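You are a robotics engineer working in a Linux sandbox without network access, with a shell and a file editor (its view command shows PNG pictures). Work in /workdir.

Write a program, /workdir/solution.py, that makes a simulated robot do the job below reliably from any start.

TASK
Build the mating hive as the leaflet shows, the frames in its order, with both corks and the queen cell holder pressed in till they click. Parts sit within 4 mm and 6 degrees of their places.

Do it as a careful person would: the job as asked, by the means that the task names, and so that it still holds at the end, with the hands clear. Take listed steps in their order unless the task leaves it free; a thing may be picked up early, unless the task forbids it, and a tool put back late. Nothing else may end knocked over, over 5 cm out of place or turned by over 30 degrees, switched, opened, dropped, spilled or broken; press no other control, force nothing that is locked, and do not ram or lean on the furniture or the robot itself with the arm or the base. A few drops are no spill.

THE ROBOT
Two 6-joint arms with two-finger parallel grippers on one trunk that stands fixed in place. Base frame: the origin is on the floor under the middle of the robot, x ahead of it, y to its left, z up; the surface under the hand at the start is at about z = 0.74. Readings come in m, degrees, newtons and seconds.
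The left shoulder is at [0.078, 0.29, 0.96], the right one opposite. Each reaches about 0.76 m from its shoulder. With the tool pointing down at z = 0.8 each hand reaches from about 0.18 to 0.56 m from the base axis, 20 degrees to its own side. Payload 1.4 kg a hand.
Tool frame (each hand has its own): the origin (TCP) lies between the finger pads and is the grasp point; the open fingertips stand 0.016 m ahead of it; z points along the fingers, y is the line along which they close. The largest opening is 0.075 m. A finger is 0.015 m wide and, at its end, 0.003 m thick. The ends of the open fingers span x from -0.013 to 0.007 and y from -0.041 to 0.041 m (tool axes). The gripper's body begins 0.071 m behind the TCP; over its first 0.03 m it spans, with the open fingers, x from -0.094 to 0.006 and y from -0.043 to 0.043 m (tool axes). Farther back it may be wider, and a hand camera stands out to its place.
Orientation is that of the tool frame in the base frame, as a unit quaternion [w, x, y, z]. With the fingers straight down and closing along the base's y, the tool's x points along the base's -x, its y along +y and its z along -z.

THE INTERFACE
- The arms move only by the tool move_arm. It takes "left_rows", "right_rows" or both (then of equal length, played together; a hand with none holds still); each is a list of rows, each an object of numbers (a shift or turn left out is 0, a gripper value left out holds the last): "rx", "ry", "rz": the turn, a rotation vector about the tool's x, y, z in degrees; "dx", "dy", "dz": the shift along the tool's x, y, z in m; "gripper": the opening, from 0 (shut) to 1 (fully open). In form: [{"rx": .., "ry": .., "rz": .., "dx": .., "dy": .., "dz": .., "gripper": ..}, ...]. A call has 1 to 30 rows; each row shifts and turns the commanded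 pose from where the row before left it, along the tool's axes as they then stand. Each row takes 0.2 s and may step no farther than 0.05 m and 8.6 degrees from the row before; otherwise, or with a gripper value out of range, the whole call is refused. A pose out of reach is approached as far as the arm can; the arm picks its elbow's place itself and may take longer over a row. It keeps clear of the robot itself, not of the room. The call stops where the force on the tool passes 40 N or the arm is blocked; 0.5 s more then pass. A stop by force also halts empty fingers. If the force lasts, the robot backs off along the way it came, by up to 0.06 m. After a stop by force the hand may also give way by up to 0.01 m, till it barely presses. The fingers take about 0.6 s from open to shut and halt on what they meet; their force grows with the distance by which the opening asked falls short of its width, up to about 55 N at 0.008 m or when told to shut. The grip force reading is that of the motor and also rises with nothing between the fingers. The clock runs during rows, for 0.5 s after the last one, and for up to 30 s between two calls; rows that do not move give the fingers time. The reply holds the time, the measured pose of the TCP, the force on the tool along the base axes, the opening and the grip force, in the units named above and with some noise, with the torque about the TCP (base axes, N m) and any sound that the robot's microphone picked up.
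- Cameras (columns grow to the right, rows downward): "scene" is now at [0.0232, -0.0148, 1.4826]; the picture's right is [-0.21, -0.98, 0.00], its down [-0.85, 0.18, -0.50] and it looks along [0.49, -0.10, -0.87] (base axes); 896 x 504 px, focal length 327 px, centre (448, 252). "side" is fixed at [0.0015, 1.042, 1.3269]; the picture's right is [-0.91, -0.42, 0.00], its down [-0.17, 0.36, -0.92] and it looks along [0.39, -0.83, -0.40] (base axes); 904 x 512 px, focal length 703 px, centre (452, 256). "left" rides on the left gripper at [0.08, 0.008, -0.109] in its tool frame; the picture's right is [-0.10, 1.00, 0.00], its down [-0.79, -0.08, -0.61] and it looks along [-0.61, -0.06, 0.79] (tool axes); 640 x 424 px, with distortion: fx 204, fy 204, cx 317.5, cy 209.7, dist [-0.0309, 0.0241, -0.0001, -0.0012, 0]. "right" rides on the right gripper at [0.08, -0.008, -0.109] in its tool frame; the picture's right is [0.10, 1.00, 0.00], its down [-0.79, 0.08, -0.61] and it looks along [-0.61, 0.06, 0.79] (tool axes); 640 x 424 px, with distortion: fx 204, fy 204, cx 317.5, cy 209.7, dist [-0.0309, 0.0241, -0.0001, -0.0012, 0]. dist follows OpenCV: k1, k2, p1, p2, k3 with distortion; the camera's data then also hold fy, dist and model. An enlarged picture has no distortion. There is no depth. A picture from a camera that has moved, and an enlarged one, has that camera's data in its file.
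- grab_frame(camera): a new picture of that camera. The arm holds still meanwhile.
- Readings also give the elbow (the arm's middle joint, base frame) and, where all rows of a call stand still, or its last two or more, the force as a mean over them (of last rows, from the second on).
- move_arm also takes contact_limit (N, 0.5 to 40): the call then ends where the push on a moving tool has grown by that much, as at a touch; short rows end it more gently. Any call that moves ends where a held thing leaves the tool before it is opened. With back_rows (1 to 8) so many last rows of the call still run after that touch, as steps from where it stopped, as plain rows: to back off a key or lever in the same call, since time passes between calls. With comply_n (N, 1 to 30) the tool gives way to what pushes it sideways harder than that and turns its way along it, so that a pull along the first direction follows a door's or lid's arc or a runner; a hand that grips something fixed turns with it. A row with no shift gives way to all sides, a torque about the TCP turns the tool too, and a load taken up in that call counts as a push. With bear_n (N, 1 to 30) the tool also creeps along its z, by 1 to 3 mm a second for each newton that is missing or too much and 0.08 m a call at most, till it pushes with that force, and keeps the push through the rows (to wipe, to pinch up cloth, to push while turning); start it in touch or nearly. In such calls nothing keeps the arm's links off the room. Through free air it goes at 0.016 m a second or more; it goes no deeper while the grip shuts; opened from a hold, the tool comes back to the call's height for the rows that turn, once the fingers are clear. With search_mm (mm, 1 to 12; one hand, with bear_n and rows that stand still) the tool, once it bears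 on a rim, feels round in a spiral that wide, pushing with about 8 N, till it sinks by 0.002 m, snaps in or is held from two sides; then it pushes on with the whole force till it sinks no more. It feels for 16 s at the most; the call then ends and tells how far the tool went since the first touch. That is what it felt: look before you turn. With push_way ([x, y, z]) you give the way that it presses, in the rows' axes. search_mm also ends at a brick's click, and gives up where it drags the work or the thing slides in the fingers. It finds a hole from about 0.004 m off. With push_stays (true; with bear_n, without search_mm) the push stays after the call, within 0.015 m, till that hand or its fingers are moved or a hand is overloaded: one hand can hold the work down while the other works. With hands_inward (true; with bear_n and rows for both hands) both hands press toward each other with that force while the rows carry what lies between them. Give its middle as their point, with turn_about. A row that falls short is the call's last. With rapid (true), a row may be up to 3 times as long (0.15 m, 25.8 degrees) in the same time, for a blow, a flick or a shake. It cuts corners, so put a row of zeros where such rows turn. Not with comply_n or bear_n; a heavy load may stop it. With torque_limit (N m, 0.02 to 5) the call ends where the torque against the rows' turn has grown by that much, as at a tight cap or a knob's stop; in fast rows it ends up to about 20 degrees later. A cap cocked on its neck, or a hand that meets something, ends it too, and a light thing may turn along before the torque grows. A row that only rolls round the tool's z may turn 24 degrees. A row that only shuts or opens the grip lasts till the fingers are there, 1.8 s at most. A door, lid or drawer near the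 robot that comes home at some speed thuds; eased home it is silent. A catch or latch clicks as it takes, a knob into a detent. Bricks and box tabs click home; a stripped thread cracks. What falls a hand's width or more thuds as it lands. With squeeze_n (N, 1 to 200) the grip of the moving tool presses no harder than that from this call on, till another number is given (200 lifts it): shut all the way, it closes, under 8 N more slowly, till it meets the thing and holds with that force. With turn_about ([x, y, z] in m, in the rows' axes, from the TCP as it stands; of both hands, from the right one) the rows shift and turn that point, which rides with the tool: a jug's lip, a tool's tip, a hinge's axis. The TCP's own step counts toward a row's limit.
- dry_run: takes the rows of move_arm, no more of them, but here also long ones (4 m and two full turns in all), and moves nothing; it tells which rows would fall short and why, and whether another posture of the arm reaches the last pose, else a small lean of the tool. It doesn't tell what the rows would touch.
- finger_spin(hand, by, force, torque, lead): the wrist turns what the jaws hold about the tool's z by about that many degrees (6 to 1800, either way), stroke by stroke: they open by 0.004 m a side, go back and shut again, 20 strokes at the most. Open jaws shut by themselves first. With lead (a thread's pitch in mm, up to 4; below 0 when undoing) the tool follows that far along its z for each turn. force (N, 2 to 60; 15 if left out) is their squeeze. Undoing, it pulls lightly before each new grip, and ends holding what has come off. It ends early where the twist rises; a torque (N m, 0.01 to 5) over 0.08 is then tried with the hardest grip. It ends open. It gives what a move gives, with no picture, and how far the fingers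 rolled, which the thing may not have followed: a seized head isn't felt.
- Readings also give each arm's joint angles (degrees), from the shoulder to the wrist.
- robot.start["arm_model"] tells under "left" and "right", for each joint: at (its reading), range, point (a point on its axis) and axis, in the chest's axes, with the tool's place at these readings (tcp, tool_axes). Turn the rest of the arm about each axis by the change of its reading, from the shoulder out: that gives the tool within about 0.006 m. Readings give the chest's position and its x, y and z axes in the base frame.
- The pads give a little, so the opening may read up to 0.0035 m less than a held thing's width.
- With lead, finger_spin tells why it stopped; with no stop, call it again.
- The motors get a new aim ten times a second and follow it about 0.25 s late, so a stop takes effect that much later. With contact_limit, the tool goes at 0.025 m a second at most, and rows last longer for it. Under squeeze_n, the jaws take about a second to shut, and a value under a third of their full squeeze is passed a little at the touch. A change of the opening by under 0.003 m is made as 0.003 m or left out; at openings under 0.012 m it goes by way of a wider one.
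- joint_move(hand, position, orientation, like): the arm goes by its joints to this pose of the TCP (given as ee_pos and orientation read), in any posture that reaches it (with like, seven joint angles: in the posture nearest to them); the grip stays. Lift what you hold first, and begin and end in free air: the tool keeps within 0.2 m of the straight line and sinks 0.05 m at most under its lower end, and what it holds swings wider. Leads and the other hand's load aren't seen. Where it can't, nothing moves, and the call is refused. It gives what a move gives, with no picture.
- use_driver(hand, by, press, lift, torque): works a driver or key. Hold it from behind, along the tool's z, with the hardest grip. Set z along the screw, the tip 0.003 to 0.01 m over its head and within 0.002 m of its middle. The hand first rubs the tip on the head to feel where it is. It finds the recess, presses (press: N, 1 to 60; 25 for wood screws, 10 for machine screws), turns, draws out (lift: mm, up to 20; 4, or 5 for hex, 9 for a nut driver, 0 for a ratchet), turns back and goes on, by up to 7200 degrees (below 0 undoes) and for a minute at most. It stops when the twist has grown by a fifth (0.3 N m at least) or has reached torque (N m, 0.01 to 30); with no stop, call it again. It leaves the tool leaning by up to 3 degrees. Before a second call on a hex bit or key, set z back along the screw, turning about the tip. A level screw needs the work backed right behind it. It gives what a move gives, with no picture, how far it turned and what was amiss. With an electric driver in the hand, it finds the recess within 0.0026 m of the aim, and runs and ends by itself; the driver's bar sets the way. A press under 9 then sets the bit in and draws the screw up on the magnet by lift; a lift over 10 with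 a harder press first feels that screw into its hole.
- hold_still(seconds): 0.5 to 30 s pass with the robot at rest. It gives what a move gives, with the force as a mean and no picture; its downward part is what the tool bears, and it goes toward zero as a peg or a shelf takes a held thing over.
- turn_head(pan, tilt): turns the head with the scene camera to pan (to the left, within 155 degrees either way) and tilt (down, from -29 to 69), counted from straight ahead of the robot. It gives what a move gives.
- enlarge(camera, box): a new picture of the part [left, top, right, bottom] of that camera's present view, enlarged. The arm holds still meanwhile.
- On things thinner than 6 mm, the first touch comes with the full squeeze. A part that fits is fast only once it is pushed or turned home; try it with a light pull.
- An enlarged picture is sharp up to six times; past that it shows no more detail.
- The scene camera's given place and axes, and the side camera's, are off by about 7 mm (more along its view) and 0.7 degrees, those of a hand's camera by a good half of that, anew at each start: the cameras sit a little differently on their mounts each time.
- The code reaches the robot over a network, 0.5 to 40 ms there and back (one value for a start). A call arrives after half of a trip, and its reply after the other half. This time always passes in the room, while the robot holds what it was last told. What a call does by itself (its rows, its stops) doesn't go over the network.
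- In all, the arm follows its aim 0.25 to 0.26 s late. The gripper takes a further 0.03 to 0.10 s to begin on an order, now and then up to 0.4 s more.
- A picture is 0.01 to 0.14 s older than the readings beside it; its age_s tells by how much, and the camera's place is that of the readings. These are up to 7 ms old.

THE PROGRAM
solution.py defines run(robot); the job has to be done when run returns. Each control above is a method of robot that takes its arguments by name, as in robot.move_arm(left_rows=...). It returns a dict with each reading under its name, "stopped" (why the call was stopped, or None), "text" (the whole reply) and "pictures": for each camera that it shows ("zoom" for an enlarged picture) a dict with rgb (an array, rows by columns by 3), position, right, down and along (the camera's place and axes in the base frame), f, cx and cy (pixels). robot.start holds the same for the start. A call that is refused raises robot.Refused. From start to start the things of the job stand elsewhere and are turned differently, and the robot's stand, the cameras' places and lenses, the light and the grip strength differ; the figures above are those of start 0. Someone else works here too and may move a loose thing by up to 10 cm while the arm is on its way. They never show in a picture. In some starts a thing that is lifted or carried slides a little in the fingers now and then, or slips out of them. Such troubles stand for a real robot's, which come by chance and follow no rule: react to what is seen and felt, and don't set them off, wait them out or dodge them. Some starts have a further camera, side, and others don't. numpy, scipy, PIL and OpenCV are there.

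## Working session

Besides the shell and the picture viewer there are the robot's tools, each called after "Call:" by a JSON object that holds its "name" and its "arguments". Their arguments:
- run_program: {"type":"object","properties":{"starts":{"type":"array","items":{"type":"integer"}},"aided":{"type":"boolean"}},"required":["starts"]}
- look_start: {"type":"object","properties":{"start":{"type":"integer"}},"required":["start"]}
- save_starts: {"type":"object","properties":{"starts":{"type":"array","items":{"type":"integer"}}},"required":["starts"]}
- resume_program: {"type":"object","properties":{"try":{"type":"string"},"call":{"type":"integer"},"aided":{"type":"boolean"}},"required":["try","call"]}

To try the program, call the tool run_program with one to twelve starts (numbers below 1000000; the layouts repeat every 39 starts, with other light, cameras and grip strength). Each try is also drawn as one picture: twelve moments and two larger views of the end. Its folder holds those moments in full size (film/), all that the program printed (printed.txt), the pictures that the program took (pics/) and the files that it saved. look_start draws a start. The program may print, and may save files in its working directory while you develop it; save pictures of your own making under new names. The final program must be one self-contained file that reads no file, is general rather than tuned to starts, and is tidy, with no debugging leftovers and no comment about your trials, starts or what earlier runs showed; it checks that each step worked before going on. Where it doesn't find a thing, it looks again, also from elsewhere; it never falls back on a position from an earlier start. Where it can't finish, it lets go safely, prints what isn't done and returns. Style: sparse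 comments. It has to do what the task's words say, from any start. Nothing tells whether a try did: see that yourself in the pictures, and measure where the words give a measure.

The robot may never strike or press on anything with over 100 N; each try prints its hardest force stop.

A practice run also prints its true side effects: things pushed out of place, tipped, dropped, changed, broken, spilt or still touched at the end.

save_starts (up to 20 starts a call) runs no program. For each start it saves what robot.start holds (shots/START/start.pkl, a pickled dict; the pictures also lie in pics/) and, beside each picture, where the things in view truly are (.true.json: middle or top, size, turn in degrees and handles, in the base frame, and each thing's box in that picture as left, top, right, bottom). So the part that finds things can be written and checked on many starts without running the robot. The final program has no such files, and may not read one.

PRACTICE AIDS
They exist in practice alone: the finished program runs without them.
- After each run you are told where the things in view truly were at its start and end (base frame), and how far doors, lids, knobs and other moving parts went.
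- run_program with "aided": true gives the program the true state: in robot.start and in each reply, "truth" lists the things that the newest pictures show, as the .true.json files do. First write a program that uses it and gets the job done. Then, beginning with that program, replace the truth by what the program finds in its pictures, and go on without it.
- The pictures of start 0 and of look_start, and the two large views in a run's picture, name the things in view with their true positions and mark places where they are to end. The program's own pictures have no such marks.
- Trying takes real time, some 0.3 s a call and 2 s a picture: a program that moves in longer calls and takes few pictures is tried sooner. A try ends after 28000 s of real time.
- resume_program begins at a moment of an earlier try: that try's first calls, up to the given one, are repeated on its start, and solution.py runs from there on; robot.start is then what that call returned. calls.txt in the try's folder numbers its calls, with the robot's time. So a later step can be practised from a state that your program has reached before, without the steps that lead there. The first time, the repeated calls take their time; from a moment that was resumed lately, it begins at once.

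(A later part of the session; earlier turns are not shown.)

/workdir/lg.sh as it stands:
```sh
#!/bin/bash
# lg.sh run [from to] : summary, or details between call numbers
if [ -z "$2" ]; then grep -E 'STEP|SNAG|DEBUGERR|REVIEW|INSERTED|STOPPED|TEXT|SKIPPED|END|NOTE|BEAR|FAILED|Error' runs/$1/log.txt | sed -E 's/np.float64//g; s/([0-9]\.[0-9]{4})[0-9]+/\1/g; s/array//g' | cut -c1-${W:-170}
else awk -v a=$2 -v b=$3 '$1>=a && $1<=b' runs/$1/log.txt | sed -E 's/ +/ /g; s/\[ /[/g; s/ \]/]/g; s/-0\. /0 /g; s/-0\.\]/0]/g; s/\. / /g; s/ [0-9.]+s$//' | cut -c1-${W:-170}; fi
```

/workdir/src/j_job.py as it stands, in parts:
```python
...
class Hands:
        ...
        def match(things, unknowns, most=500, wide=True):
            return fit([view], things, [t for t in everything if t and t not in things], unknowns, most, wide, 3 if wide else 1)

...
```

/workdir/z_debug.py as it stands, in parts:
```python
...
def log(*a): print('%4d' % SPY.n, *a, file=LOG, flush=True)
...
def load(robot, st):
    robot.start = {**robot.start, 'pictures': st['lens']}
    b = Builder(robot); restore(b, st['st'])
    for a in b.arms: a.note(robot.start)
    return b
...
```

```bash
cd /workdir; W=200 ./lg.sh 015_start9 578 640; W=220 ./lg.sh 015_start1 930 960
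```

```text
 579 go r [-110 0 65 85 90 0.] qerr [-0.7 -0.9 2.3 -1.3 -0.8 -0.3]
 580 grip l [24.] ->23.8
 582 go l [13 26 97 44 94 8.] qerr [-0.3 0.4 -1 0.6 -0.1 0.2]
 583 look l f517 arm[-1.2 0.3 2.6 0.1 -0.1 0.] m0.84 | wax frame 0.86/202 [0.1 -0.5 0.1 -0.4 0 0]
 584 go l [12 27 97 42 93 7.] qerr [0.1 -0.1 0.5 -0.4 0.2 0.]
 585 look l f517 arm[0 -0.3 0.1 0 0 0.] m0.85 | wax frame 0.82/193 [-0.1 -0.1 0.1 -0.2 0 0.1]
 586 glide l err [0.6 -0.8 1.4 0.3 -0.3 0.1] F [0.4 0.4 0.9]
 587 look l f466 arm[-0.3 -1 0.3 -0.1 0 -0.1] m0.83 | wax frame 0.85/145 [-0.1 0.6 0.1 0.6 0 -0.1]
 588 grip l [17 12 0 0.] ->14.2
 589 glide l err [1.9 -0.8 -2 0 0.1 -0.1] F [0.7 0.3 -2.4]
 590 look l f474 arm[0 0.8 -0.1 0.1 0 0.1] m0.83 | held 0.91/210 [0 -0.3 2.1 -0.5 0.5 -0.2]
 590 NOTE set_down left 
 592 go l [51 45 71 54 80 -50.] qerr [0 0.3 -0.7 0.8 0.4 0.1]
 593 look l f441 arm[2.1 2.3 1.5 0.1 0 0.2] m0.82 | held 0.84/211 [-0.2 -0.1 0.6 0 0 0.1]
 594 glide l err [0.7 -0.8 0.9 -0.3 -0.3 -0.1] F [0 0.5 0.6]
 595 glide l err [0.2 -0.5 6.6 -0.1 -0.3 -0.1] F [-0.4 1.7 10.5]
 596 glide l err [0.6 -0.8 1.6 -0.3 -0.1 0.] F [0.7 -0.4 2.7]
 597 grip l [17 24.] ->24.1
 598 glide l err [-0.3 -1.8 -2.6 0 0 0.1] F [0.6 -0.6 -2.]
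 599 look l f505 arm[-1.8 -1 -1.5 0.3 0 -0.2] m0.78 | wax frame 0.86/157 [1.3 -1.6 3.9 -0.4 0.3 -0.1]
 599 PLAN wax frame right place 1.0 [-1 0 77.9] y z [0.3 0 -1.] S [568.7 -253.3 777.2]
 602 go l [-110 0 65 85 90 0.] qerr [0.8 -0.4 2.3 -1.5 0.2 0.1]
 603 grip r [24.] ->24.1
 605 go r [40 19 105 41 79 -44.] qerr [-0.4 0.1 -0.3 0.4 -0.2 0.2]
 606 look r f514 arm[1 -2 0.3 -0.4 -0.1 -0.2] m0.81 | wax frame 0.69/266 [-0.4 -3.2 -0.1 0.1 0 0.1]
 607 go r [40 20 107 39 79 -44.] qerr [0.3 0.1 -0.3 0 0.1 -0.2]
 608 look r f514 arm[-0.6 0.2 0.1 -0.1 0.1 0.1] m0.82 | wax frame 0.74/266 [-0.1 0.2 -0.1 0 0 -0.1]
 609 glide r err [0.3 0.6 1.8 0.2 -0.1 0.3] F [-0.3 -0.6 1.6]
 610 look r f479 arm[0.4 -0.9 0.3 -0.1 -0.1 -0.1] m0.84 | wax frame 0.74/262 [0.1 0.1 -0.2 0.1 0 0.]
 611 grip r [17 12 0 0.] ->13.9
 612 glide r err [-0.4 -0.5 -1.3 0 0.1 0.] F [-0.5 0.1 -2.4]
 613 look r f490 arm[-0.7 0.5 -0.8 0 0.1 0.1] m0.82 | held 0.81/295 [0.6 0.4 -0.8 0.8 0.5 0.]
 615 go r [6 53 27 81 91 0.] qerr [-0.1 -0.9 1.4 -2.8 0 0]
 616 look r f361 arm[-2.8 1 -2.5 0.2 -0.6 0.1] m0.72 | hive 0.64/125 [1.8 0.5 0.1 0 0 0] | held 0.69/261 [0 0.1 -0.1 0 0 0.]
 617 glide r err [-9.7 0.6 -3.7 0 2.2 0.2] F [6.6 -0.1 0.9]
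 618 glide r err [18.3 1.4 18 0.3 -5.5 0.3] F [-0.8 0.3 19.]
 619 look r f370 arm[5.7 1.4 7 0 -1.3 0.1] m0.68 | hive 0.50/107 [-1.4 0.1 0 0 0 -0.1] | held 0.35/273 [-1.6 -0.1 4 -0.5 -1.9 0.7]
 620 glide r err [18.2 0.6 14.3 0.6 -5.8 0.6] F [3.8 0.3 34.]
 621 look r f354 arm[4 1.2 11.6 0 -1.6 0.1] m0.66 | hive 0.45/108 [0 0 0 0 0 0] | held 0.29/247 [-0.9 0 2.1 -0.1 -1.9 0.2]
 622 STOPPED stopped in row 5 (right hand): the force on the tool passed its limit at 42 N (the readings are from after the stop); the commanded pose is now the measured one
 622 SNAG stopped in row 5 (right hand): the force on the tool passed its limit at 42 N (the readings are from after the stop); the commanded pose is now the measured one ['step', 'advance', 'insert',
 622 RECOVER
 623 glide r err [-5.3 -0.6 -15.2 -0.2 2.8 -0.2] F [-5.4 -0.4 -1.6]
 624 look r f466 arm[-4.3 0.1 -12.2 -0.1 1.9 0] m0.70 | hive 0.56/125 [-0.1 0 0 0 0 0.] | held 0.35/284 [-2 0 1.5 0.2 -0.3 -0.1]
 624 PLAN wax frame right place 1.1 [-1 0 77.9] y z [0.3 0 -1.] S [569.3 -253.2 777.4]
 626 go r [5 46 43 69 91 1.] qerr [0.1 1.8 -0.5 1.5 -0.1 0.6]
 627 look r f402 arm[0.7 1.2 0.9 0.1 -0.6 0.2] m0.68 | hive 0.57/108 [0.5 -0.2 0.1 0 0 0.1] | held 0.26/252 [-1.6 -0.3 -1.1 0 -0.5 0.1]
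 628 glide r err [-1.9 0 -1.9 0 0.9 0.1] F [0.4 0.9 0.3]
 629 glide r err [13.6 0.3 18.4 0.6 -4.2 0.2] F [-5.2 -0.4 18.2]
 630 look r f346 arm[2.2 1.3 6.5 0.1 -0.8 0.1] m0.67 | hive 0.46/104 [-0.2 0.1 0 0 0 0.1] | held 0.31/253 [-1 0.1 0.2 0.2 -0.1 -0.4]
 630 SNAG the wax frame has slid in the fingers ['step', 'advance', 'insert', 'see', 'see_load']
 630 RECOVER
 631 glide r err [-10.4 -0.2 -19.4 -0.5 4.3 0.1] F [-4.5 -0.5 -1.5]
 632 look r f442 arm[-0.2 -1.1 -3.6 0 0.3 -0.2] m0.71 | hive 0.54/118 [-0.1 0 0 0 0 0.1] | held 0.41/304 [-1.5 -0.2 0 0 0.6 0.2] BAD entrance slide 0.14/44
 632 PLAN wax frame right place 1.1 [7.3 -0.1 76.8] y z [0.3 0 -0.9] S [569.8 -253.3 777.6]
 633 go r [5 48 38 71 91 1.] qerr [0.1 3.4 -2.3 3.7 0.2 0.1]
 634 look r f414 arm[-0.9 0.9 -1.5 0 -0.1 0.1] m0.71 | hive 0.56/108 [0.6 0 0.1 0 0 -0.1] | held 0.35/256 [-1 0 2.8 -0.2 -1.8 0.1]
 635 glide r err [-0.8 -1.6 -0.6 -0.3 0.4 -0.1] F [6.8 1.6 0.9]
 636 glide r err [10 1.7 19 0.4 -3.5 0.1] F [-4 -0.1 21.6]
 637 look r f328 arm[2.5 0.2 7 0.1 -0.7 0.] m0.68 | hive 0.53/103 [-0.4 0.1 0 0 0 0.1] | held 0.36/294 [1 0.2 1.4 0.2 -2.8 -0.3]
 638 STOPPED stopped in row 7 (right hand): the force on the tool passed its limit at 41 N (the readings are from after the stop); the commanded pose is now the measured one
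 638 SNAG stopped in row 7 (right hand): the force on the tool passed its limit at 41 N (the readings are from after the stop); the commanded pose is now the measured one ['step', 'advance', 'insert',
 638 RECOVER
 639 glide r err [-1.9 0 -12.5 -0.1 1.6 0] F [-5.1 -1.8 -1.8]
 640 look r f400 arm[0 -0.2 -3.2 -0.1 0.3 0.] m0.73 | hive 0.61/107 [0 0 0 0 0 -0.1] | held 0.30/285 [0 0.1 0.3 0.1 -1.4 -0.2] BAD entrance slide 0.05/42
 640 PLAN wax frame right place 1.1 [7.3 -0.1 76.8] y z [0.3 0 -0.9] S [569.9 -253.2 777.6]
 930 NOTE search [] missing []
 930 REVIEW missing [] []
 930 PLAN holder NONE [0, 0]
 930 NOTE shove holder [183.6 234.7 750.1]
 930 NOTE slide None inf None False
 930 NOTE shove rack [305 103.6 806.]
 930 NOTE slide None inf None False
 930 NOTE shove rack [305 103.6 806.]
 930 NOTE slide None inf None False
 930 SNAG no way to get at the holder ['_run_code', '<module>', 'run', 'step', 'advance']
 930 RECOVER
 937 NOTE search [] missing ['holder']
 937 REVIEW missing ['holder'] []
 937 NOTE scan ['holder']
 939 go l [26 33 87 77 64 11.] qerr [-0.1 0.1 -0.3 0.1 0.3 -0.2]
 940 look l f349 arm[3.2 -0.7 0.3 0.1 -0.7 0.2] m0.75
 940 NOTE search [('holder', array([184.3, 234.2, 749.7]), array([1 , 0 , 0.2]), np.True_)] missing []
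 940 PLAN holder left set down 12.3 [4.6 2.7 9.9] y z [-0.8 -0.5 -0.3] S [256.1 159.6 750.6]
 941 grip l [28.6] ->28.4
 942 go l [8 23 129 60 91 93.] qerr [0.2 0 0.1 -0.1 -1.3 0.2]
 943 look l f513 arm[4.4 -1.8 0.3 -0.2 -0.7 0.1] m0.48 | holder 0.50/201 [-0.4 1.1 -0.1 0 0.1 -1.7]
 944 go l [8 24 131 58 92 92.] qerr [-0.1 -0.4 0.2 0.2 -0.4 0.3]
 945 look l f516 arm[0.4 -0.2 0.5 0 -0.1 0.] m0.39 | holder 0.41/199 [-0.4 0.3 -0.5 2.4 0 -0.9]
 946 glide l err [-1.3 -0.7 3.2 0.2 0.8 0.8] F [4.2 -0.1 15.9]
 947 look l f516 arm[1.7 -0.3 0.3 -0.1 -0.3 0.1] m0.35 | holder 0.37/195 [-1.4 0.4 -0.9 3 -0.3 -2.]
 948 STOPPED stopped in row 6 (left hand): the force on the tool passed its limit at 44 N (the readings are from after the stop); the commanded pose is now the measured one
 948 SNAG stopped in row 6 (left hand): the force on the tool passed its limit at 44 N (the readings are from after the stop); the commanded pose is now the measured one ['pick', 'take', 'close_on', 'glide', 'play']
 948 RECOVER
 949 grip l [33.3] ->35.6
 950 STOPPED stopped in row 4 (left hand): the held thing left the tool; the commanded pose is now the measured one
 950 SNAG stopped in row 4 (left hand): the held thing left the tool; the commanded pose is now the measured one ['recover', 'withdraw', 'back_off', 'glide', 'play']
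 950 RECOVER
 951 grip l [33.7] ->33.7
 952 glide l err [-1.6 1.6 -1.6 0 0.1 0] F [0.4 0.3 -2.]
 954 go l [-110 0 65 85 90 0.] qerr [-0.1 -0.1 0.2 -0.1 0.1 0.]
```

```bash
cd /workdir; cat src/h_plan.py
```

```text
# ---------------------------------------------------------------- grips and plans

def round_spots(z, width):
    return [((0, 0, z), (np.cos(a), np.sin(a), 0), width, 8, 0) for a in np.arange(6) * np.pi / 6]


def frame_spots(body):
    return ([((x, 0, z), Y, body, 4.5, abs(x) / 60 + (z - 74) / 6) for x in range(-42, 43, 14) for z in (74, 77.5)]
            + [((56 * s, 0, 74), axis, width, 4.5, 2.5) for s in BOTH for axis, width in ((Y, 10), (Z, 12))])


def end_spots(*across):
    return ([((x, 0, 82), Y, 10, 7, abs(x) / 40) for x in (-32, -16, 0, 16, 32)]
            + [((37 * s, 0, z), Y, 10, 7, 1) for s in BOTH for z in (12, 50)] + [((0, -11.5, z), X, 48, 5, 2) for z in (18, 30)]
            + [((x * s, 0, z), X, width, 7, 2) for s in BOTH for x, z, width in across])


SLIDE_SPOTS = ([((0, -11, 54), X, 13.8, 6, 0), ((0, -11, 54), Z, 16, 6, 0.3), ((0, 0, 31), Z, 62, 5, 1.5)]
               + [((0, 0, z), X, 36, 7, 0.8) for z in (12, 26, 40, 54)]
               + [((x, 0, z), Y, 3, 7, 0.3) for x, z in ((0, 9), (9, 12), (-9, 12), (10, 30), (-10, 30))])

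# Where a part can be pinched: the point, the line of closing, the width, the room left beside each finger and a cost.
SPOTS = {
    'side wall': ([((28 * k, 0, 83), Y, 10, 7, abs(k) * 0.5) for k in range(-3, 4)]
                  + [((28 * k, 0, z), X, 16.4, 3.3, 1.5 + abs(k) * 0.4 + (z - 85) / 3) for k in range(-3, 4) for z in (85, 86.5, 88)]
                  + [((103 * s, 0, 50), Y, 10, 7, 2) for s in BOTH] + [((x, 0, 11), Y, 10, 7, 1) for x in (-50, 0, 50)]),
    'entrance wall': end_spots((30.25, 4, 34.5)), 'vent wall': end_spots((29.25, 27, 36.5)),
    'entrance slide': SLIDE_SPOTS, 'vent slide': SLIDE_SPOTS, 'feeder': frame_spots(20),
    **dict.fromkeys(('honey frame', 'dark frame', 'wax frame', 'dummy'), frame_spots(15)),
    'crown board': [((42 * s, 0, 22), (np.cos(a), np.sin(a), 0), 18, 8, 2 * np.sin(a) ** 2) for s in BOTH for a in np.arange(6) * np.pi / 6],
    'cork': round_spots(14, 24) + [((0, 0, 10.4), Z, 20.8, 8, 1)], 'holder': round_spots(8.5, 21.6),
    'roof': [((x, 0, 62), Y, 20, 9, abs(x) / 30) for x in range(-60, 61, 20)],
}
# Where a thing can be pinched only to drag it.
HANDLES = {'roof': [((x * s, 0, 62), Y, 20, 9, 0) for x in (100, 135) for s in BOTH],
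           'hive': [((123 * s, 55 * t, z), X, 26, 9, z / 30) for s in BOTH for t in BOTH for z in (65, 90, 114)],
           'rack': [((57 * s, 36 * k, 75), X, 10, 7, 0) for s in BOTH for k in (-3.9, -3, -1, 1, 3, 3.9)],
           'stand': [((70 * s, y, 22), Y, 23.6, 7, 0) for s in BOTH for y in (50, 98)],
           'tray': [((x, 0, 22), Y, width, 7, 0) for x, width in ((-92.5, 44), (40.5, 18), (94.5, 18))]}
WEIGHT = {'side wall': 1.0, 'entrance wall': 0.5, 'vent wall': 0.5, 'crown board': 0.9, 'roof': 2.0, **dict.fromkeys(BAR_PAINT, 0.4)}
SMALL = ('entrance slide', 'vent slide', 'cork', 'holder')
STAND_OFF = 35


class Holds:
    """Ways to hold a part: tool poses in its frame, widths, openings that clear it, costs, and the poses before the fingers shut."""

    def __init__(self, G, width, opening, cost, A=None):
        self.G, self.width, self.opening, self.cost = np.asarray(G), np.asarray(width), np.asarray(opening), np.asarray(cost, float)
        self.A = self.G if A is None else np.asarray(A)

    def __len__(self):
        return len(self.cost)

    def __getitem__(self, i):
        return Holds(self.G[i], self.width[i], self.opening[i], self.cost[i], self.A[i])

    def askew(self):
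        return Holds(self.A, self.width, self.opening, self.cost)

    def plus(self, cost):
        """Those that stay possible with an added cost, the cheapest first."""
        total = self.cost + cost
        return Holds(self.G, self.width, self.opening, total, self.A)[np.argsort(total)[:np.isfinite(total).sum()]]


def pinch(point, axis):
    return tool_pose(np.array(point) * MM, -Z if axis[2] == 0 else Y, np.array(axis))


@functools.cache
def grips(name, dragging=False):
    shape, rows = SHAPES[name], []
    for point, axis, width, room, cost in SPOTS.get(name, []) + HANDLES.get(name, []) * dragging:
        first = pinch(point, axis)
        manners = [(4, room, 0), (8.5, room, 0.4), (12, room, 0.7)] + [(13.5, 3.5, 2)] * (name in SMALL)
        for flip, angle, (depth, room, fine) in itertools.product((0, 180), range(0, 360, 15), manners):
            rows.append((first @ turn(Y, angle) @ turn(Z, flip) @ at(0, 0, -depth), width * MM, (width + 2 * room) * MM, cost + fine))
    holds = Holds(*zip(*rows))
    pts = np.hstack([FINE.at(holds.G, holds.width + 3 * MM), FINE.at(holds.G, holds.opening), FINE.at(holds.G @ at(0, 0, -15), holds.opening)])
    near = np.all((pts > shape.low - MM) & (pts < shape.high + MM), -1)
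    hit = np.zeros(near.shape, bool)
    hit[near] = np.min([s.depth(pts[near]) for s in shape.hard], 0) < 0.9 * MM
    return holds[~hit.any(1)]


@functools.cache
def rough_grips(name, count=16000):
    """The grips, and others that are askew to the part, so that it turns as the fingers shut."""
    rng, pts, true = np.random.default_rng(0), SHAPES[name].pts, grips(name)
    rows = list(zip(true.G, true.width, true.opening, true.cost, true.G))
    if name not in SMALL:
        for (G, width, opening, cost, _), lean in itertools.product(list(rows), (-7, -3.5, 3.5, 7)):
            rows.append((G, width, opening + 2 * MM, cost + abs(lean) / 3, G @ at(0, 0, 4) @ turn(X, lean) @ at(0, 0, -4)))
    for k in rng.integers(len(SPOTS[name]), size=count * (name in SMALL)):
        point, axis, width, _, cost = SPOTS[name][k]
        angle, twist, lean, depth = rng.uniform((0, -45, -25, 4), (360, 45, 25, 13))
        G = pinch(point, axis) @ turn(Y, angle) @ turn(Z, twist + 180 * rng.integers(2)) @ turn(X, lean) @ at(0, 0, -depth)
        x, y, z = carry(inv(G), pts).T / MM
        within = (z < 18) & (x < 8) & (x > z - 25)
        y, skew = y[within], np.hypot(twist, lean)
        if len(y) and np.ptp(y) < min(width + 3 + 0.6 * skew, 63) and not (name == 'holder' and pts[within, 2].min() < -9 * MM):
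            G = G @ at(0, (y.min() + y.max()) / 2)
            rows.append((G, width * MM, min(np.ptp(y) + 13, 75) * MM, cost + 1 + (skew / 22) ** 2 + depth / 10, G))
    return Holds(*zip(*rows))


@functools.cache
def pushes(name):
    """Poses of the shut fingers with their tips on the top of a part."""
    return Holds(*zip(*[(pose(Z * SHAPES[name].high[2], turn(Z, yaw) @ turn(Y, 180 + lean)) @ at(0, 0, -16), 0, 0, abs(lean) / 5)
                        for yaw in range(0, 360, 15) for lean in (-30, -20, -10, 0, 10, 20, 30)]))


@functools.cache
def outline(name):
    return dots(SHAPES[name], 12, 0)[0]


@functools.cache
def stations():
    """Poses in mid air at which a part may pass from hand to hand."""
    rng = np.random.default_rng(0)
    n = 3000
    S = np.tile(np.eye(4), (n, 1, 1))
    lean = Rotation.from_rotvec(rng.standard_normal((n, 3)) * rng.choice([0.15, 0.5, 2], (n, 1)))
    S[:, :3, :3] = (lean * Rotation.from_rotvec(np.outer(rng.uniform(0, 2 * np.pi, n), Z))).as_matrix()
    S[:, :3, 3] = rng.uniform((0.28, -0.12, 0.92), (0.48, 0.12, 1.08), (n, 3))
    return S


class Plan:
    """The next thing to do with a part: the hold to take on it, and then where to bring it."""

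    def __init__(self, cost=np.inf, chain=None, hold=None, kind=None, S=None, taker=None, take=None, end=None):
        self.cost, self.chain, self.hold, self.kind, self.S, self.taker, self.take = cost, chain, hold, kind, S, taker, take
        self.end, self.then = end, None


def cheapest(plans):
    return min(plans, key=lambda p: p.cost, default=Plan())


def some_of(holds, count):
    """A mixed choice of the better holds."""
    return holds[np.argsort(holds.cost + RNG.uniform(0, 2, len(holds)))[:count]]


class Planner:
    """Finds a way to bring a part to one of its places, directly, from hand to hand or by way of the table."""

    def __init__(self, chains, room, name, places, way_in, top):
        self.chains, self.room, self.name, self.places, self.way_in, self.top = chains, room, name, np.array(places), way_in, top

    def strain(self, chain, holds, S, way):
        """The joints along a way and at the stand-off, and the cost of reach and weight, for pairs of holds and poses."""
        T = S @ holds.G
        Ts = np.stack([T, T @ at(0, 0, -STAND_OFF / 2), T @ at(0, 0, -STAND_OFF)] + [pose(d) @ T for d in way], 1)
        q, room = chain.solve(Ts)
        q, room = q.reshape(len(T), -1, 6), room.reshape(len(T), -1).min(1)
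        lever = (S[:, :3, :3] @ (SHAPES[self.name].centre - holds.G[:, :3, 3])[..., None])[..., 0]
        twist = np.abs(np.sum(np.cross(lever, Z) * T[:, :3, 1], 1)) * WEIGHT.get(self.name, 0)
        cost = 0.25 * (16 - room).clip(0) ** 2 / 12 + twist / 0.03 + 1.2 * (1 + T[:, 2, 2])
        return q, np.where((room > 3) & (np.abs(q - q[:, :1]).max((1, 2)) < 60), cost, np.inf)

    def rate(self, chain, holds, poses, way):
        """The cost of each hold (rows) on the part at each pose (columns)."""
        i, j = np.indices((len(holds), len(poses))).reshape(2, -1)
        if not len(i):
            return np.zeros((len(holds), len(poses)))
        q, cost = self.strain(chain, holds[i], poses[j], way)
        for grade, fine in ((0, np.inf), (1, 1.0)):
            left = np.flatnonzero(np.isfinite(cost))
            for k in range(q.shape[1]):
                good = self.room.clear(chain, q[left, k], (holds.opening if k < 3 else holds.width)[i[left]], grade)
                cost[left[~good]] += fine
                left = left[good]
        left = np.flatnonzero(np.isfinite(cost))
        T = poses[j[left]] @ holds.G[i[left]]
        eyes = eyes_of(T @ at(0, 0, -STAND_OFF))
        cost[left] += 2.0 * ~self.room.shows(eyes, T[:, :3, 3]) + 8.0 * (eyes[:, 2] < T[:, 2, 3] + 0.01)
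        return cost.reshape(len(holds), -1)

    def direct(self, chain, holds):
        cost = holds.cost[:, None] + self.rate(chain, holds, self.places, self.way_in)
        if not len(holds):
            return Plan()
        i, j = np.unravel_index(cost.argmin(), cost.shape)
        return Plan(cost[i, j], chain, holds[i], 'place', self.places[j])

    def hand_over(self, giver, gives, taker, takes, enough=5):
        marks = np.array([(0, 0, 5), (-44, 0, -100), (-44, 0, -140), (75, 0, -120), (-45, 0, -50)]) * MM, np.array([7, 48, 34, 24, 26]) * MM
        gives, takes = some_of(gives, 500), some_of(takes, 800)
        i, j = np.nonzero(apart(placed(gives.G, marks[0])[:, None], marks[1], placed(takes.G, marks[0])[None], marks[1]) > 0)
        plans = []
        for k in np.argsort(gives.cost[i] + takes.cost[j])[:1500]:
            give, take = gives[i[k]], takes[j[k]]
            for hull, share in ((COARSE, 0.15), (FINE, 0.3)):
                a, b = [hull.at([h.G, h.G @ at(0, 0, -22)], h.opening).reshape(-1, 3) for h in (give, take)]
                spare = apart(a, np.tile(share * hull.size, 2), b, np.tile(share * hull.size, 2)) / MM
                if spare < 2:
                    break
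            else:
                plans.append(self.meet(giver, give, taker, take))
                plans[-1].cost += max(0, 10 - spare) / 4
                if sum(np.isfinite(p.cost) for p in plans) >= enough or len(plans) > 10 * enough:
                    break
        return cheapest(plans)

    def meet(self, giver, give, taker, take):
        S = stations() @ pose(-SHAPES[self.name].centre)
        qs, cost = [], 4 + give.cost + take.cost + (1 - S[:, 2, 2]) * WEIGHT.get(self.name, 0)
        for chain, hold in ((giver, give), (taker, take)):
            q, c = self.strain(chain, hold[None], S, ())
            qs.append(q)
            cost = cost + 0.5 * c
        k = np.argsort(cost)[:30]
        k = k[np.isfinite(cost[k])]
        for chain, hold, q in zip((giver, taker), (give, take), qs):
            k = k[self.room.clear(chain, q[k, 0], hold.opening, 3, carry(inv(hold.G), outline(self.name)))]
            k = k[self.room.clear(chain, q[k, 2], hold.opening, 3)]
        if len(k):
            (a, ra), (b, rb) = balls(giver, qs[0][k, 0], give.opening), balls(taker, qs[1][k, 0], take.opening)
            k = k[np.minimum(apart(a[:, :13], ra[:13], b, rb), apart(a, ra, b[:, :13], rb[:13])) > 0.03]
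        return Plan(cost[k[0]], giver, give, 'hand over', S[k[0]], taker, take) if len(k) else Plan()

    def by_table(self, starts, ends, rest, later=None):
        """A spot to set the part down at, from which it is easily taken with one of the end holds, also in a later room."""
        taker, up = later or self, [0.03 * Z]
        S = np.array([pose((*RNG.uniform((0.245, -0.55), (0.55, 0.45)), TABLE_Z), turn(Z, RNG.uniform(0, 360))) @ rest for _ in range(5000)])
        for some in (outline(self.name)[::10], outline(self.name)):
            pts = placed(S, some)
            S = S[self.room.bare(pts) & taker.room.bare(pts) & np.all(pts[..., :2] @ self.top[:, :2].T + self.top[:, 2] < 0, (1, 2))]
        S = S[np.argsort(np.abs(S[:, 1, 3] + 0.05) + RNG.uniform(0, 0.5, len(S)))[:400]]
        starts, ends = [{c: some_of(h, n) for c, h in some.items()} for some, n in ((starts, 30), (ends, 250 if later else 40))]
        before = {c: h.cost[:, None] + self.rate(c, h, S, up) for c, h in starts.items()}
        usable = np.flatnonzero(np.any([np.isfinite(cost).any(0) for cost in before.values()], 0))[:120]
        ease = np.zeros((2, len(S)))
        ease[:, usable] = [np.exp(-h.cost[:, None] - taker.rate(c, h, S[usable], up)).sum(0) for c, h in ends.items()]
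        after = -np.log(ease + 0.01).sum(0) if later else 1 - np.log(ease.sum(0) + 1e-99)
        after[ease.sum(0) == 0] = np.inf
        plans = []
        for chain, cost in before.items():
            if cost.size:
                i, j = np.unravel_index((cost + after).argmin(), cost.shape)
                plans.append(Plan(5 + 2 * ('wall' in self.name) + cost[i, j] + after[j], chain, starts[chain][i], 'set down', S[j]))
        return cheapest(plans)

    def aside(self, starts, T, later):
        """A plan to set the part down, as it lies at T, where it is easy to take."""
        rest = lying(SHAPES[self.name], T[2, :3])
        ends = later.ends() if self.name in PRESSED else dict.fromkeys(self.chains, grips(self.name))
        return self.by_table(starts, {c: h[h.G[:, :3, 2] @ rest[2, :3] < -0.4] for c, h in ends.items()}, rest, later)

    def ends(self):
        every = grips(self.name)
        return {c: every.plus(self.rate(c, every, self.places, self.way_in).min(1)) for c in self.chains}

    def picks(self, T, way_out, every=None):
        every = every or grips(self.name)
        return {c: every.plus(self.rate(c, every.askew(), T[None], way_out)[:, 0]) for c in self.chains}

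    def hardship(self, poses):
        """How hard the part is to take at each pose; beyond reach it keeps rising."""
        every = grips(self.name, True)
        holds = every[every.G[:, :3, 2] @ poses[0, 2, :3] < -0.3]
        holds = holds[np.random.default_rng(0).permutation(len(holds))[:250]]
        spare = np.max([[c.solve(S @ holds.G)[1].max() for S in poses] for c in self.chains], 0)
        far = 120 * (np.min([np.linalg.norm(poses[:, :3, 3] - arm_base(c.hand), axis=1) for c in self.chains], 0) - 0.55).clip(0)
        cost = 30 - spare.clip(max=15) / 4
        best = np.argsort(cost + far, kind='stable')[:120]
        for c in self.chains:
            cost[best] = np.minimum(cost[best], (holds.cost[:, None] + self.rate(c, holds, poses[best], [0.03 * Z])).min(0))
        return cost + far

    def plan(self, starts):
        """The best plan that begins with one of these holds, listed by arm."""
        best = cheapest(self.direct(c, h[:150]) for c, h in starts.items())
        least = min((h.cost[0] for h in starts.values() if len(h)), default=np.inf)
        if best.cost <= least + 5:
            return best
        every, ends = grips(self.name), self.ends()
        other = dict(zip(self.chains, self.chains[::-1]))
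        plans = [best]
        if 'slide' not in self.name:
            plans.append(self.by_table(starts, ends, rests(self.name)[0][0].T))
        if self.name not in PRESSED and (self.name not in ('crown board', 'roof') or not np.isfinite(cheapest(plans).cost)):
            plans += [self.hand_over(c, h, other[c], ends[other[c]]) for c, h in starts.items()]
        if not np.isfinite(cheapest(plans).cost):
            for c, holds in starts.items():
                plans += self.there_and_back(c, holds, other[c], every, ends[c])
        best = cheapest(plans)
        last = best.then or best
        if last.kind == 'hand over':
            last.then = self.direct(last.taker, last.take[None])
        return best

    def there_and_back(self, chain, holds, helper, every, ends):
        plans = []
        order = np.argsort(every.cost + RNG.uniform(0, 1.5, len(every)))
        for k in order[:60 if len(holds) and len(ends) else 0]:
            first = self.hand_over(chain, holds[:40], helper, every[[k]], 1)
            if np.isfinite(first.cost):
                first.then = self.hand_over(helper, every[[k]], chain, ends[:60], 1)
                first.cost += first.then.cost
                plans += [first] * int(np.isfinite(first.cost))
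            if len(plans) > 3:
                break
        return plans


class Slider(Planner):
    """Finds a way to drag or push a thing over the table."""

    def __init__(self, chains, world, thing):
        super().__init__(chains, world.room([thing]), thing.name, [], [], world.top())
        self.thing, self.whole = thing, world.room()

    def moved(self, shifts, angles):
        S = np.tile(self.thing.T, (len(angles), 1, 1))
        R, centre = Rotation.from_rotvec(np.outer(angles, Z)).as_matrix(), self.thing.centre
        S[:, :3, :3], S[:, :3, 3] = R @ S[0, :3, :3], centre + shifts + R @ (S[0, :3, 3] - centre)
        return S

    def risk(self, S):
        """The cost of running the thing into others or near the table's edge."""
        pts = placed(S, outline(self.name))
        height = self.room.height[tuple(self.room.cell(pts).T)].T
        crowded = np.mean((height > 0) - 0.8 * (height > 5000) + (self.room.ahead(pts) < 0.01), 1)
        over = np.max(S[:, :2, 3] @ self.top[:, :2].T + self.top[:, 2], 1) + 0.3 * self.thing.shape.radius
        return 60 * crowded + 200 * over.clip(0)

    def drag(self, chain, judge):
        holds = some_of(self.picks(self.thing.T, [], rough_grips(self.name, 80000) if self.name in SMALL else grips(self.name, True))[chain], 16)
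        if not len(holds):
            return Plan()
        shifts = RNG.normal(0, 0.035, (900, 3)) * RNG.choice([1, 2], (900, 1)) * (1, 1, 0) - 0.03 * X
        angles = RNG.normal(0, 1, 900) * RNG.choice([0, 0.06, 0.35], 900)
        S, half = self.moved(shifts, angles), self.moved(shifts / 2, angles / 2)
        cost = holds.cost[:, None] + 0.2 * (self.rate(chain, holds, S, []) + self.rate(chain, holds, half, []))
        total = 0.2 * cost.min(0) + np.maximum(self.risk(S), self.risk(half)) + 10 * np.linalg.norm(shifts, axis=1) + np.abs(angles)
        k = np.flatnonzero(np.isfinite(total))
        total[k] += judge(S[k]) if len(k) else 0
        k = total.argmin()
        hold = holds[cost[:, k].argmin()]
        return Plan(total[k], chain, hold, 'drag', S[k], end=S[k] @ hold.G)

    def push(self, chain, judge):
        thing, n = self.thing, 1500
        high, blur = (5, 2) if self.name in SMALL else (10, 6)
        solid = Room([thing]).height > 10 * high
        soft = cv2.GaussianBlur(solid.astype(np.float32), (0, 0), blur)
        rim = np.argwhere(~solid & (soft > 0.4))
        rim = rim[np.linalg.norm(rim * MM + Room.LOW - arm_base(chain.hand)[:2], axis=1) < 0.72]
        if not len(rim):
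            return Plan()
        rim = RNG.choice(rim, n)
        inward = np.dstack(np.gradient(soft))[tuple(rim.T)] @ (1, 1j)
        inward /= np.abs(inward)
        touch, way = (rim * MM + Room.LOW) @ (1, 1j), inward * np.exp(1j * RNG.uniform(-0.6, 0.6, n))

        # Plane vectors are complex numbers here. The thing slides and turns under a tip that doesn't slip.
        spread, wanted = 0.8 * thing.shape.radius, RNG.uniform(0.015, 0.13, n)
        shift, angle, travel = np.zeros(n, complex), np.zeros(n), np.zeros(n)
        for _ in range(65):
            lever = 1j * (touch - complex(*thing.centre[:2])) * np.exp(1j * angle) / spread
            force = way - lever * (lever * way.conj()).real / (1 + np.abs(lever) ** 2)
            step = 2 * MM * (travel < wanted) * (np.abs(np.angle(force / inward / np.exp(1j * angle))) < 0.6)
            shift, angle, travel = shift + force * step, angle + (lever * force.conj()).real / spread * step, travel + step
        shift, touch, inward, way = [np.column_stack([c.real, c.imag, np.zeros(n)]) for c in (shift, touch, inward, way)]
        S = self.moved(shift, angle)
        cost = np.where(travel > 0.01, self.risk(S) + 10 * travel + judge(S), np.inf)
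        for k in np.argsort(cost)[:np.isfinite(cost).sum()]:
            for spare in np.array((7, 12, 17))[:1 if self.name in SMALL else 3] * MM:
                d = way[k] * (travel[k] + spare)
                T = self.poke(chain, touch[k] - spare * way[k] + Z * (TABLE_Z + (high + 1) * MM), d)
                if T is not None:
                    return Plan(cost[k], chain, Holds(inv(thing.T) @ T, 0, 0, 0), 'push', S[k], end=shifted(T, d))
        return Plan()

    def poke(self, chain, tip, d):
        """A pose of the shut fingers with their tip at a point, from which they can travel by d."""
        lean = np.cross(unit(tip - arm_base(chain.hand)), Z) * RNG.uniform(-0.3, 1.1, (250, 1)) + RNG.normal(0, 0.3, (250, 3))
        T = np.tile(np.eye(4), (250, 1, 1))
        T[:, :3, :3] = (Rotation.from_rotvec(lean) * Rotation.from_rotvec(np.outer(RNG.uniform(0, 2 * np.pi, 250), Z))).as_matrix() * (-1, 1, -1)
        T[:, :3, 3], back = tip - 0.016 * T[:, :3, 2], -0.01 * unit(d)
        for shift, room, grade in ((0 * d, self.whole, 0), (d, self.room, 0), (d / 2, self.room, 0), (back, self.whole, 0), (back + 0.04 * Z, self.whole, 1)):
            q, spare = chain.solve(pose(shift) @ T)
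            T = T[spare > 4][room.clear(chain, q[spare > 4], 0, grade)]
            if not len(T):
                return None
        return T[T[:, 2, 2].argmin()]

    def best(self, hardship, gain):
        """The best way that makes the thing less hard to deal with, by gain at least."""
        def judge(S):
            hard = hardship(S)
            return np.where(hard < hardship(self.thing.T[None])[0] - gain, hard, np.inf)

        plan = cheapest(self.drag(chain, judge) for chain in self.chains)
        return plan if np.isfinite(plan.cost) else cheapest(self.push(chain, judge) for chain in self.chains)
```

```bash
cd /workdir; cat > t_tmp.py <<'E'
import glob,re,numpy as np
np.set_printoptions(precision=1,suppress=True,linewidth=200)
R=[]
for run in sorted(glob.glob('runs/01[0-5]_start*')):
    try: L=open(run+'/log.txt').read().split('\n')
    except: continue
    for i,l in enumerate(L):
        m=re.match(r'\s*(\d+)\s+go (\w) \[(.*?)\] qerr \[(.*?)\]',l)
        if m:
            q=np.array(m[3].split(),float);e=np.array(m[4].split(),float)
            if q[2]<42: R.append((q[2],run[5:],m[1],m[2],q,e,e[1:4].sum().round(1)))
for r in sorted(R,key=lambda r:r[0])[:60]: print(*r)
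E
python3 t_tmp.py; python3 - <<'E'
import pickle
s=pickle.load(open('/workdir/shots/3/start.pkl','rb'))
for j in s['arm_model']['right']['joints'] if 'joints' in s['arm_model']['right'] else [s['arm_model']['right']]: print(j)
E
```

```text
24.0 014_start9 81 l [ 44.  62.  24.  71. 111.  34.] [ 0.1  3.2 -6.4  4.4 -0.6 -0.2] 1.2
25.0 014_start9 104 l [ 44.  62.  25.  71. 111.  34.] [ 0.4  2.8 -6.4  3.4 -0.2  0.1] -0.2
25.0 015_start18 153 l [ 47.  55.  25.  80.  68. -38.] [ 0.1  0.1 -0.1  0.1  0.2  0. ] 0.1
25.0 015_start2 97 l [ 42.  58.  25.  59. 116.  32.] [-0.  -0.3  0.4  0.3 -0.  -0.1] 0.4
25.0 015_start6 408 r [-1. 54. 25. 86. 89. -9.] [ 0.1 -0.6  1.5 -0.7 -0.2 -0. ] 0.2
25.0 015_start6 547 r [-10.  65.  25.  88.  88.  73.] [ 0.3  0.4 -1.3 -3.7  0.1  0.1] -4.6
27.0 015_start6 384 r [-1. 53. 27. 84. 89. -9.] [ 0.1  0.5 -0.6  0.1  0.2  0.1] 0.0
27.0 015_start9 615 r [ 6. 53. 27. 81. 91.  0.] [-0.1 -0.9  1.4 -2.8  0.  -0. ] -2.3
29.0 015_start1 100 l [ 50.  56.  29.  61.  64. -29.] [-0.  -1.   2.  -0.7  0.3 -0. ] 0.3
29.0 015_start6 263 l [ 15.  62.  29.  81. 106.  92.] [ 0.5  0.7 -2.6  1.5 -0.1 -0.1] -0.4
30.0 015_start5 811 r [-58.  88.  30.   5.  71.  76.] [-0.1 -0.7  1.4 -1.6  0.4  0.2] -0.9
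30.0 015_start6 358 r [-1. 51. 30. 83. 89. -9.] [-0.1  0.4 -0.9  0.3 -0.2  0. ] -0.2
31.0 015_start6 77 r [28. 59. 31. 76. 96. 22.] [-0.3  0.4 -0.8  0.3 -0.6  0.3] -0.1
32.0 014_start0 171 r [27. 56. 32. 70. 86. -4.] [-0.5  3.6 -4.   3.3 -2.9 -1.5] 2.9
32.0 014_start2 35 r [ 9. 59. 32. 74. 99. -1.] [-0.2 -0.7  0.8 -0.7 -0.3  0.5] -0.6
32.0 015_start10 340 l [ 26.  65.  32.  59.  49. -54.] [ 0.1  0.2 -0.8  0.5 -0.1 -0.2] -0.1
33.0 014_start3 61 l [65. 74. 33. 77. 72. 54.] [ 0.1  1.4 -2.   1.  -0.2  0.3] 0.4
33.0 015_start0 72 r [11. 50. 33. 67. 93. 10.] [-0.   0.2 -0.3  0.5  0.3 -0.4] 0.4
33.0 015_start1 1115 l [ 37.  58.  33.  67.  77. -42.] [-0.7  1.4 -3.1  1.8  0.2 -0.2] 0.1
33.0 015_start16 154 l [ 63.  52.  33.  70. 131.  54.] [-0.2  1.1 -2.2  1.7 -0.6 -0.1] 0.6
33.0 015_start18 1126 r [  43.   58.   33.   81.   98. -111.] [ 0.1 -1.3  2.5 -0.9 -0.3  0.5] 0.3
33.0 015_start5 831 r [-49.  79.  33.  24.  72.  44.] [ 0.   0.9 -1.8  0.5 -0.2  0.5] -0.4
34.0 014_start0 103 l [ 48.  52.  34.  62. 121.  40.] [-0.2 -0.7  1.6 -0.1 -0.5 -0.3] 0.8
34.0 015_start0 102 l [ 48.  52.  34.  62. 121.  40.] [ 0.   0.3 -0.4  0.8 -0.2  0. ] 0.7
34.0 015_start0 120 l [  1.  71.  34.  77.  44. -85.] [-0.   0.6 -1.6  0.7 -0.1 -0.1] -0.3
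34.0 015_start2 150 l [ 39.  50.  34.  71. 107.  36.] [-0.1 -1.   1.8 -0.8 -0.1 -0. ] 0.0
34.0 015_start6 1099 r [ 6. 56. 34. 85. 60. 91.] [ 0.  -0.5  1.4 -0.5  0.5  0.1] 0.4
34.0 015_start9 187 r [ 29.  49.  34.  66. 102.  21.] [ 0.   1.2 -2.5  1.3 -0.3 -0. ] 0.0
35.0 012_start1 91 l [ 50.  55.  35.  56.  64. -29.] [ 0.2  0.5 -1.2  1.4 -0.1 -0.3] 0.7
35.0 014_start9 279 r [ 19.  57.  35.  74.  64. -71.] [-0.1  3.4 -9.2  2.5 -0.2  0.6] -3.3
35.0 015_start18 1025 l [14. 66. 35. 66. 53. 86.] [ 0.3 -0.2  0.5 -0.5  0.2 -0.1] -0.2
35.0 015_start6 1088 r [ 4. 53. 35. 86. 61. 89.] [-1.9  1.5 -6.4 -0.2  1.  -2.5] -5.1
35.0 015_start9 35 r [27. 56. 35. 72. 96. 24.] [-0.1 -0.6  1.  -1.2  0.4 -0.2] -0.8
36.0 010_start3 49 l [ 48.  52.  36.  57. 122.  38.] [-0.1  0.5 -1.5  1.3 -0.7 -0.4] 0.3
36.0 012_start0 135 l [  5.  67.  36.  75.  59. -80.] [-0.4 -2.6  0.2  0.8  1.   0. ] -1.6
36.0 014_start18 112 l [ 47.  50.  36.  73.  68. -38.] [-0.3  1.9 -4.   2.6 -0.2 -0.3] 0.5
36.0 015_start0 118 l [  0.  68.  36.  77.  44. -86.] [ 0.1 -0.9  2.  -1.4 -0.1  0.4] -0.3
36.0 015_start10 199 r [ 28.  50.  36.  68. 104.  31.] [-0.1 -0.2  0.3  0.1 -0.2 -0. ] 0.2
36.0 015_start10 408 r [-10.  59.  36.  85.  90.  85.] [ 0.2  0.4 -1.1  0.7  0.1  0.2] -0.0
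36.0 015_start6 265 l [ 15.  62.  36.  74. 107.  92.] [-0.1 -0.1  0.3 -0.2 -0.   0.2] -0.0
36.0 015_start6 298 r [ 29.  49.  36.  66. 103.  19.] [-0.   1.1 -2.3  1.5  0.  -0.1] 0.3
37.0 014_start3 59 l [64. 70. 37. 75. 74. 54.] [ 0.1 -0.4  0.8 -0.   0.3 -0.1] 0.4
37.0 014_start3 455 r [ 7. 67. 37. 75. 56. 93.] [-0.1 -0.9  0.9 -0.7  0.3  0.2] -0.7
37.0 014_start9 179 r [ 32.  41.  37.  75.  69. -23.] [-0.3  0.5 -1.3  0.5  0.1  0.1] -0.3
38.0 012_start0 69 r [11. 49. 38. 63. 93. 10.] [ 0.1 -0.3  0.6  0.5  0.6  0.3] 0.8
38.0 012_start0 118 l [-2. 70. 38. 74. 59. 91.] [-0.2  0.4 -3.2  0.3 -9.2 -0.5] -2.5
38.0 014_start0 334 r [ 1. 52. 38. 88. 57. 91.] [ 0.5 -2.2  4.3 -2.   0.4 -0.2] 0.1
38.0 014_start0 517 r [ 1. 52. 38. 88. 57. 91.] [ 0.1 -1.2  2.2 -1.   0.1 -0.1] 0.0
38.0 015_start2 58 r [ 18.  64.  38.  48.  54. -47.] [-0.4  0.2 -1.   0.6  0.4  0.5] -0.2
38.0 015_start9 149 l [  6.  59.  38.  80.  76. 101.] [ 0.4 -0.7  0.4 -0.2  0.1 -0.1] -0.5
38.0 015_start9 633 r [ 5. 48. 38. 71. 91.  1.] [ 0.1  3.4 -2.3  3.7  0.2  0.1] 4.8
39.0 014_start0 276 r [ -13.   66.   39.   68.  116. -104.] [ 0.2  4.9 -1.  -1.5 -2.3  0.1] 2.4
39.0 014_start0 585 r [ 1. 51. 39. 87. 57. 91.] [ 0.3 -1.3  3.1 -1.8  0.4  0.2] 0.0
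39.0 015_start10 946 r [ 1. 53. 39. 88. 62. 97.] [ 0.2 -1.   2.  -1.   0.3 -0. ] 0.0
39.0 015_start10 955 r [  3.  53.  39.  87.  61. 100.] [ 0.1  0.5 -0.3  0.2  0.9 -0. ] 0.4
39.0 015_start2 404 r [24. 47. 39. 79. 94. 23.] [ 0.1  0.4 -0.8  0.5  0.2 -0. ] 0.1
39.0 015_start6 999 r [ -5.  71.  39.  43. 101. -27.] [ 0.1  0.6 -1.   0.1  0.5 -0.1] -0.3
39.0 015_start9 356 r [-11.  58.  39.  79.  87.  74.] [ 0.1 -0.5  0.5 -0.   0.   0.3] 0.0
40.0 014_start0 394 r [-0. 52. 40. 87. 57. 90.] [ 0.  -2.1  4.6 -2.2  0.1 -0.2] 0.3
40.0 014_start0 458 r [ 1. 50. 40. 86. 58. 92.] [ 0.3  0.3 -0.9  0.7  0.   0.1] 0.1
{'at': [43.03, 14.88, 0.0, 89.03, 75.84, 90.13, 42.72], 'range': [[-148.0, 173.0], [-88.0, 118.0], [0.0, 0.0], [2.0, 175.0], [-88.0, 88.0], [2.0, 178.0], [-118.0, 118.0]], 'point': [[0.06, -0.3, -0.0409], [0.0746, -0.2863, 0.0], [0.0746, -0.2863, 0.0], [0.1242, -0.2401, 0.2551], [0.3086, -0.068, 0.2545], [0.3377, -0.0408, 0.1807], [0.309, -0.0677, 0.1452]], 'axis': [[0.0, 0.0, 1.0], [-0.6823, 0.731, 0.0], [0.0, 0.0, 0.0], [-0.6823, 0.731, 0.0], [-0.6823, 0.731, 0.0], [-0.731, -0.6823, -0.0043], [0.0047, 0.0012, -1.0]], 'slides': [False, False, False, False, False, False, False], 'tcp': [0.2656, -0.0678, 0.014], 'tool_axes': [[-1.0, -0.0054, -0.0047], [-0.0054, 1.0, 0.0012], [0.0047, 0.0012, -1.0]]}
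```

```bash
cd /workdir; W=170 ./lg.sh 015_start10 | grep -v -E 'INSERTED' | tail -32 | cut -c1-170
```

```text
 607 STEP 11 honey frame real 2008s clock 1375
 622 NOTE set_down left 
 660 STEP 12 wax frame real 2196s clock 1507
 673 NOTE set_down left 
 709 STEP 13 dummy real 2370s clock 1630
 736 STEP 14 crown board real 2458s clock 1691
 759 STEP 15 cork real 2527s clock 1742
 781 NOTE press cork  [ 535.5 -112.4  869. ]
 788 BEAR {'bear_n': 30, 'push_way': [0.3452, 0.0014, 0.9385]} ["right joints allow a turn about the tool's z of: [110.0, -130.0]", 'heard: snap']
 790 STEP 16 cork real 2627s clock 1808
 811 NOTE press cork  [ 531.  -279.6  869.1]
 819 BEAR {'bear_n': 30, 'push_way': [-0.1789, 0.0036, 0.9838]} ["right joints allow a turn about the tool's z of: [230.0, -10.0]", 'heard: snap']
 821 STEP 17 holder real 2727s clock 1874
 847 NOTE press holder  [ 532.9 -195.5  859.8]
 855 BEAR {'bear_n': 30, 'push_way': [-0.1764, -0.0018, 0.9843]} ["right joints allow a turn about the tool's z of: [100.0, 0.0]", 'heard: snap']
 857 STEP 18 roof real 2837s clock 1959
 871 NOTE hand_over right 
 931 SNAG the roof does not sit at its place ['run', 'step', 'advance', 'insert', 'confirm']
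 943 NOTE search [] missing []
 943 REVIEW missing [] [('roof', ([ 529.4, -194.2,  899.2])), ('crown board', ([ 529.2, -192.7,  869.9])), ('hive', ([ 529.1, -206.9,  804.4])), ('side wall', ([ 586.6, -
 975 SNAG the roof does not go in ['<module>', 'run', 'step', 'advance', 'insert']
 998 SNAG the roof does not go in ['<module>', 'run', 'step', 'advance', 'insert']
1021 SNAG the roof does not go in ['<module>', 'run', 'step', 'advance', 'insert']
1046 SNAG the roof does not go in ['<module>', 'run', 'step', 'advance', 'insert']
1071 SNAG the roof does not go in ['<module>', 'run', 'step', 'advance', 'insert']
1094 SNAG the roof does not go in ['<module>', 'run', 'step', 'advance', 'insert']
1101 SNAG the roof has slid in the fingers ['step', 'advance', 'insert', 'see', 'see_load']
1101 SNAG the roof has slid in the fingers ['_run_module_as_main', '_run_code', '<module>', 'run']
1101 FAILED Traceback (most recent call last):
1101 NOTE finish
1102 NOTE put_aside right
1112 END real 4528s [('roof', ([ 407.2, -524.2,  776. ])), ('hive', ([ 529.1, -206.9,  804.4]))]
```

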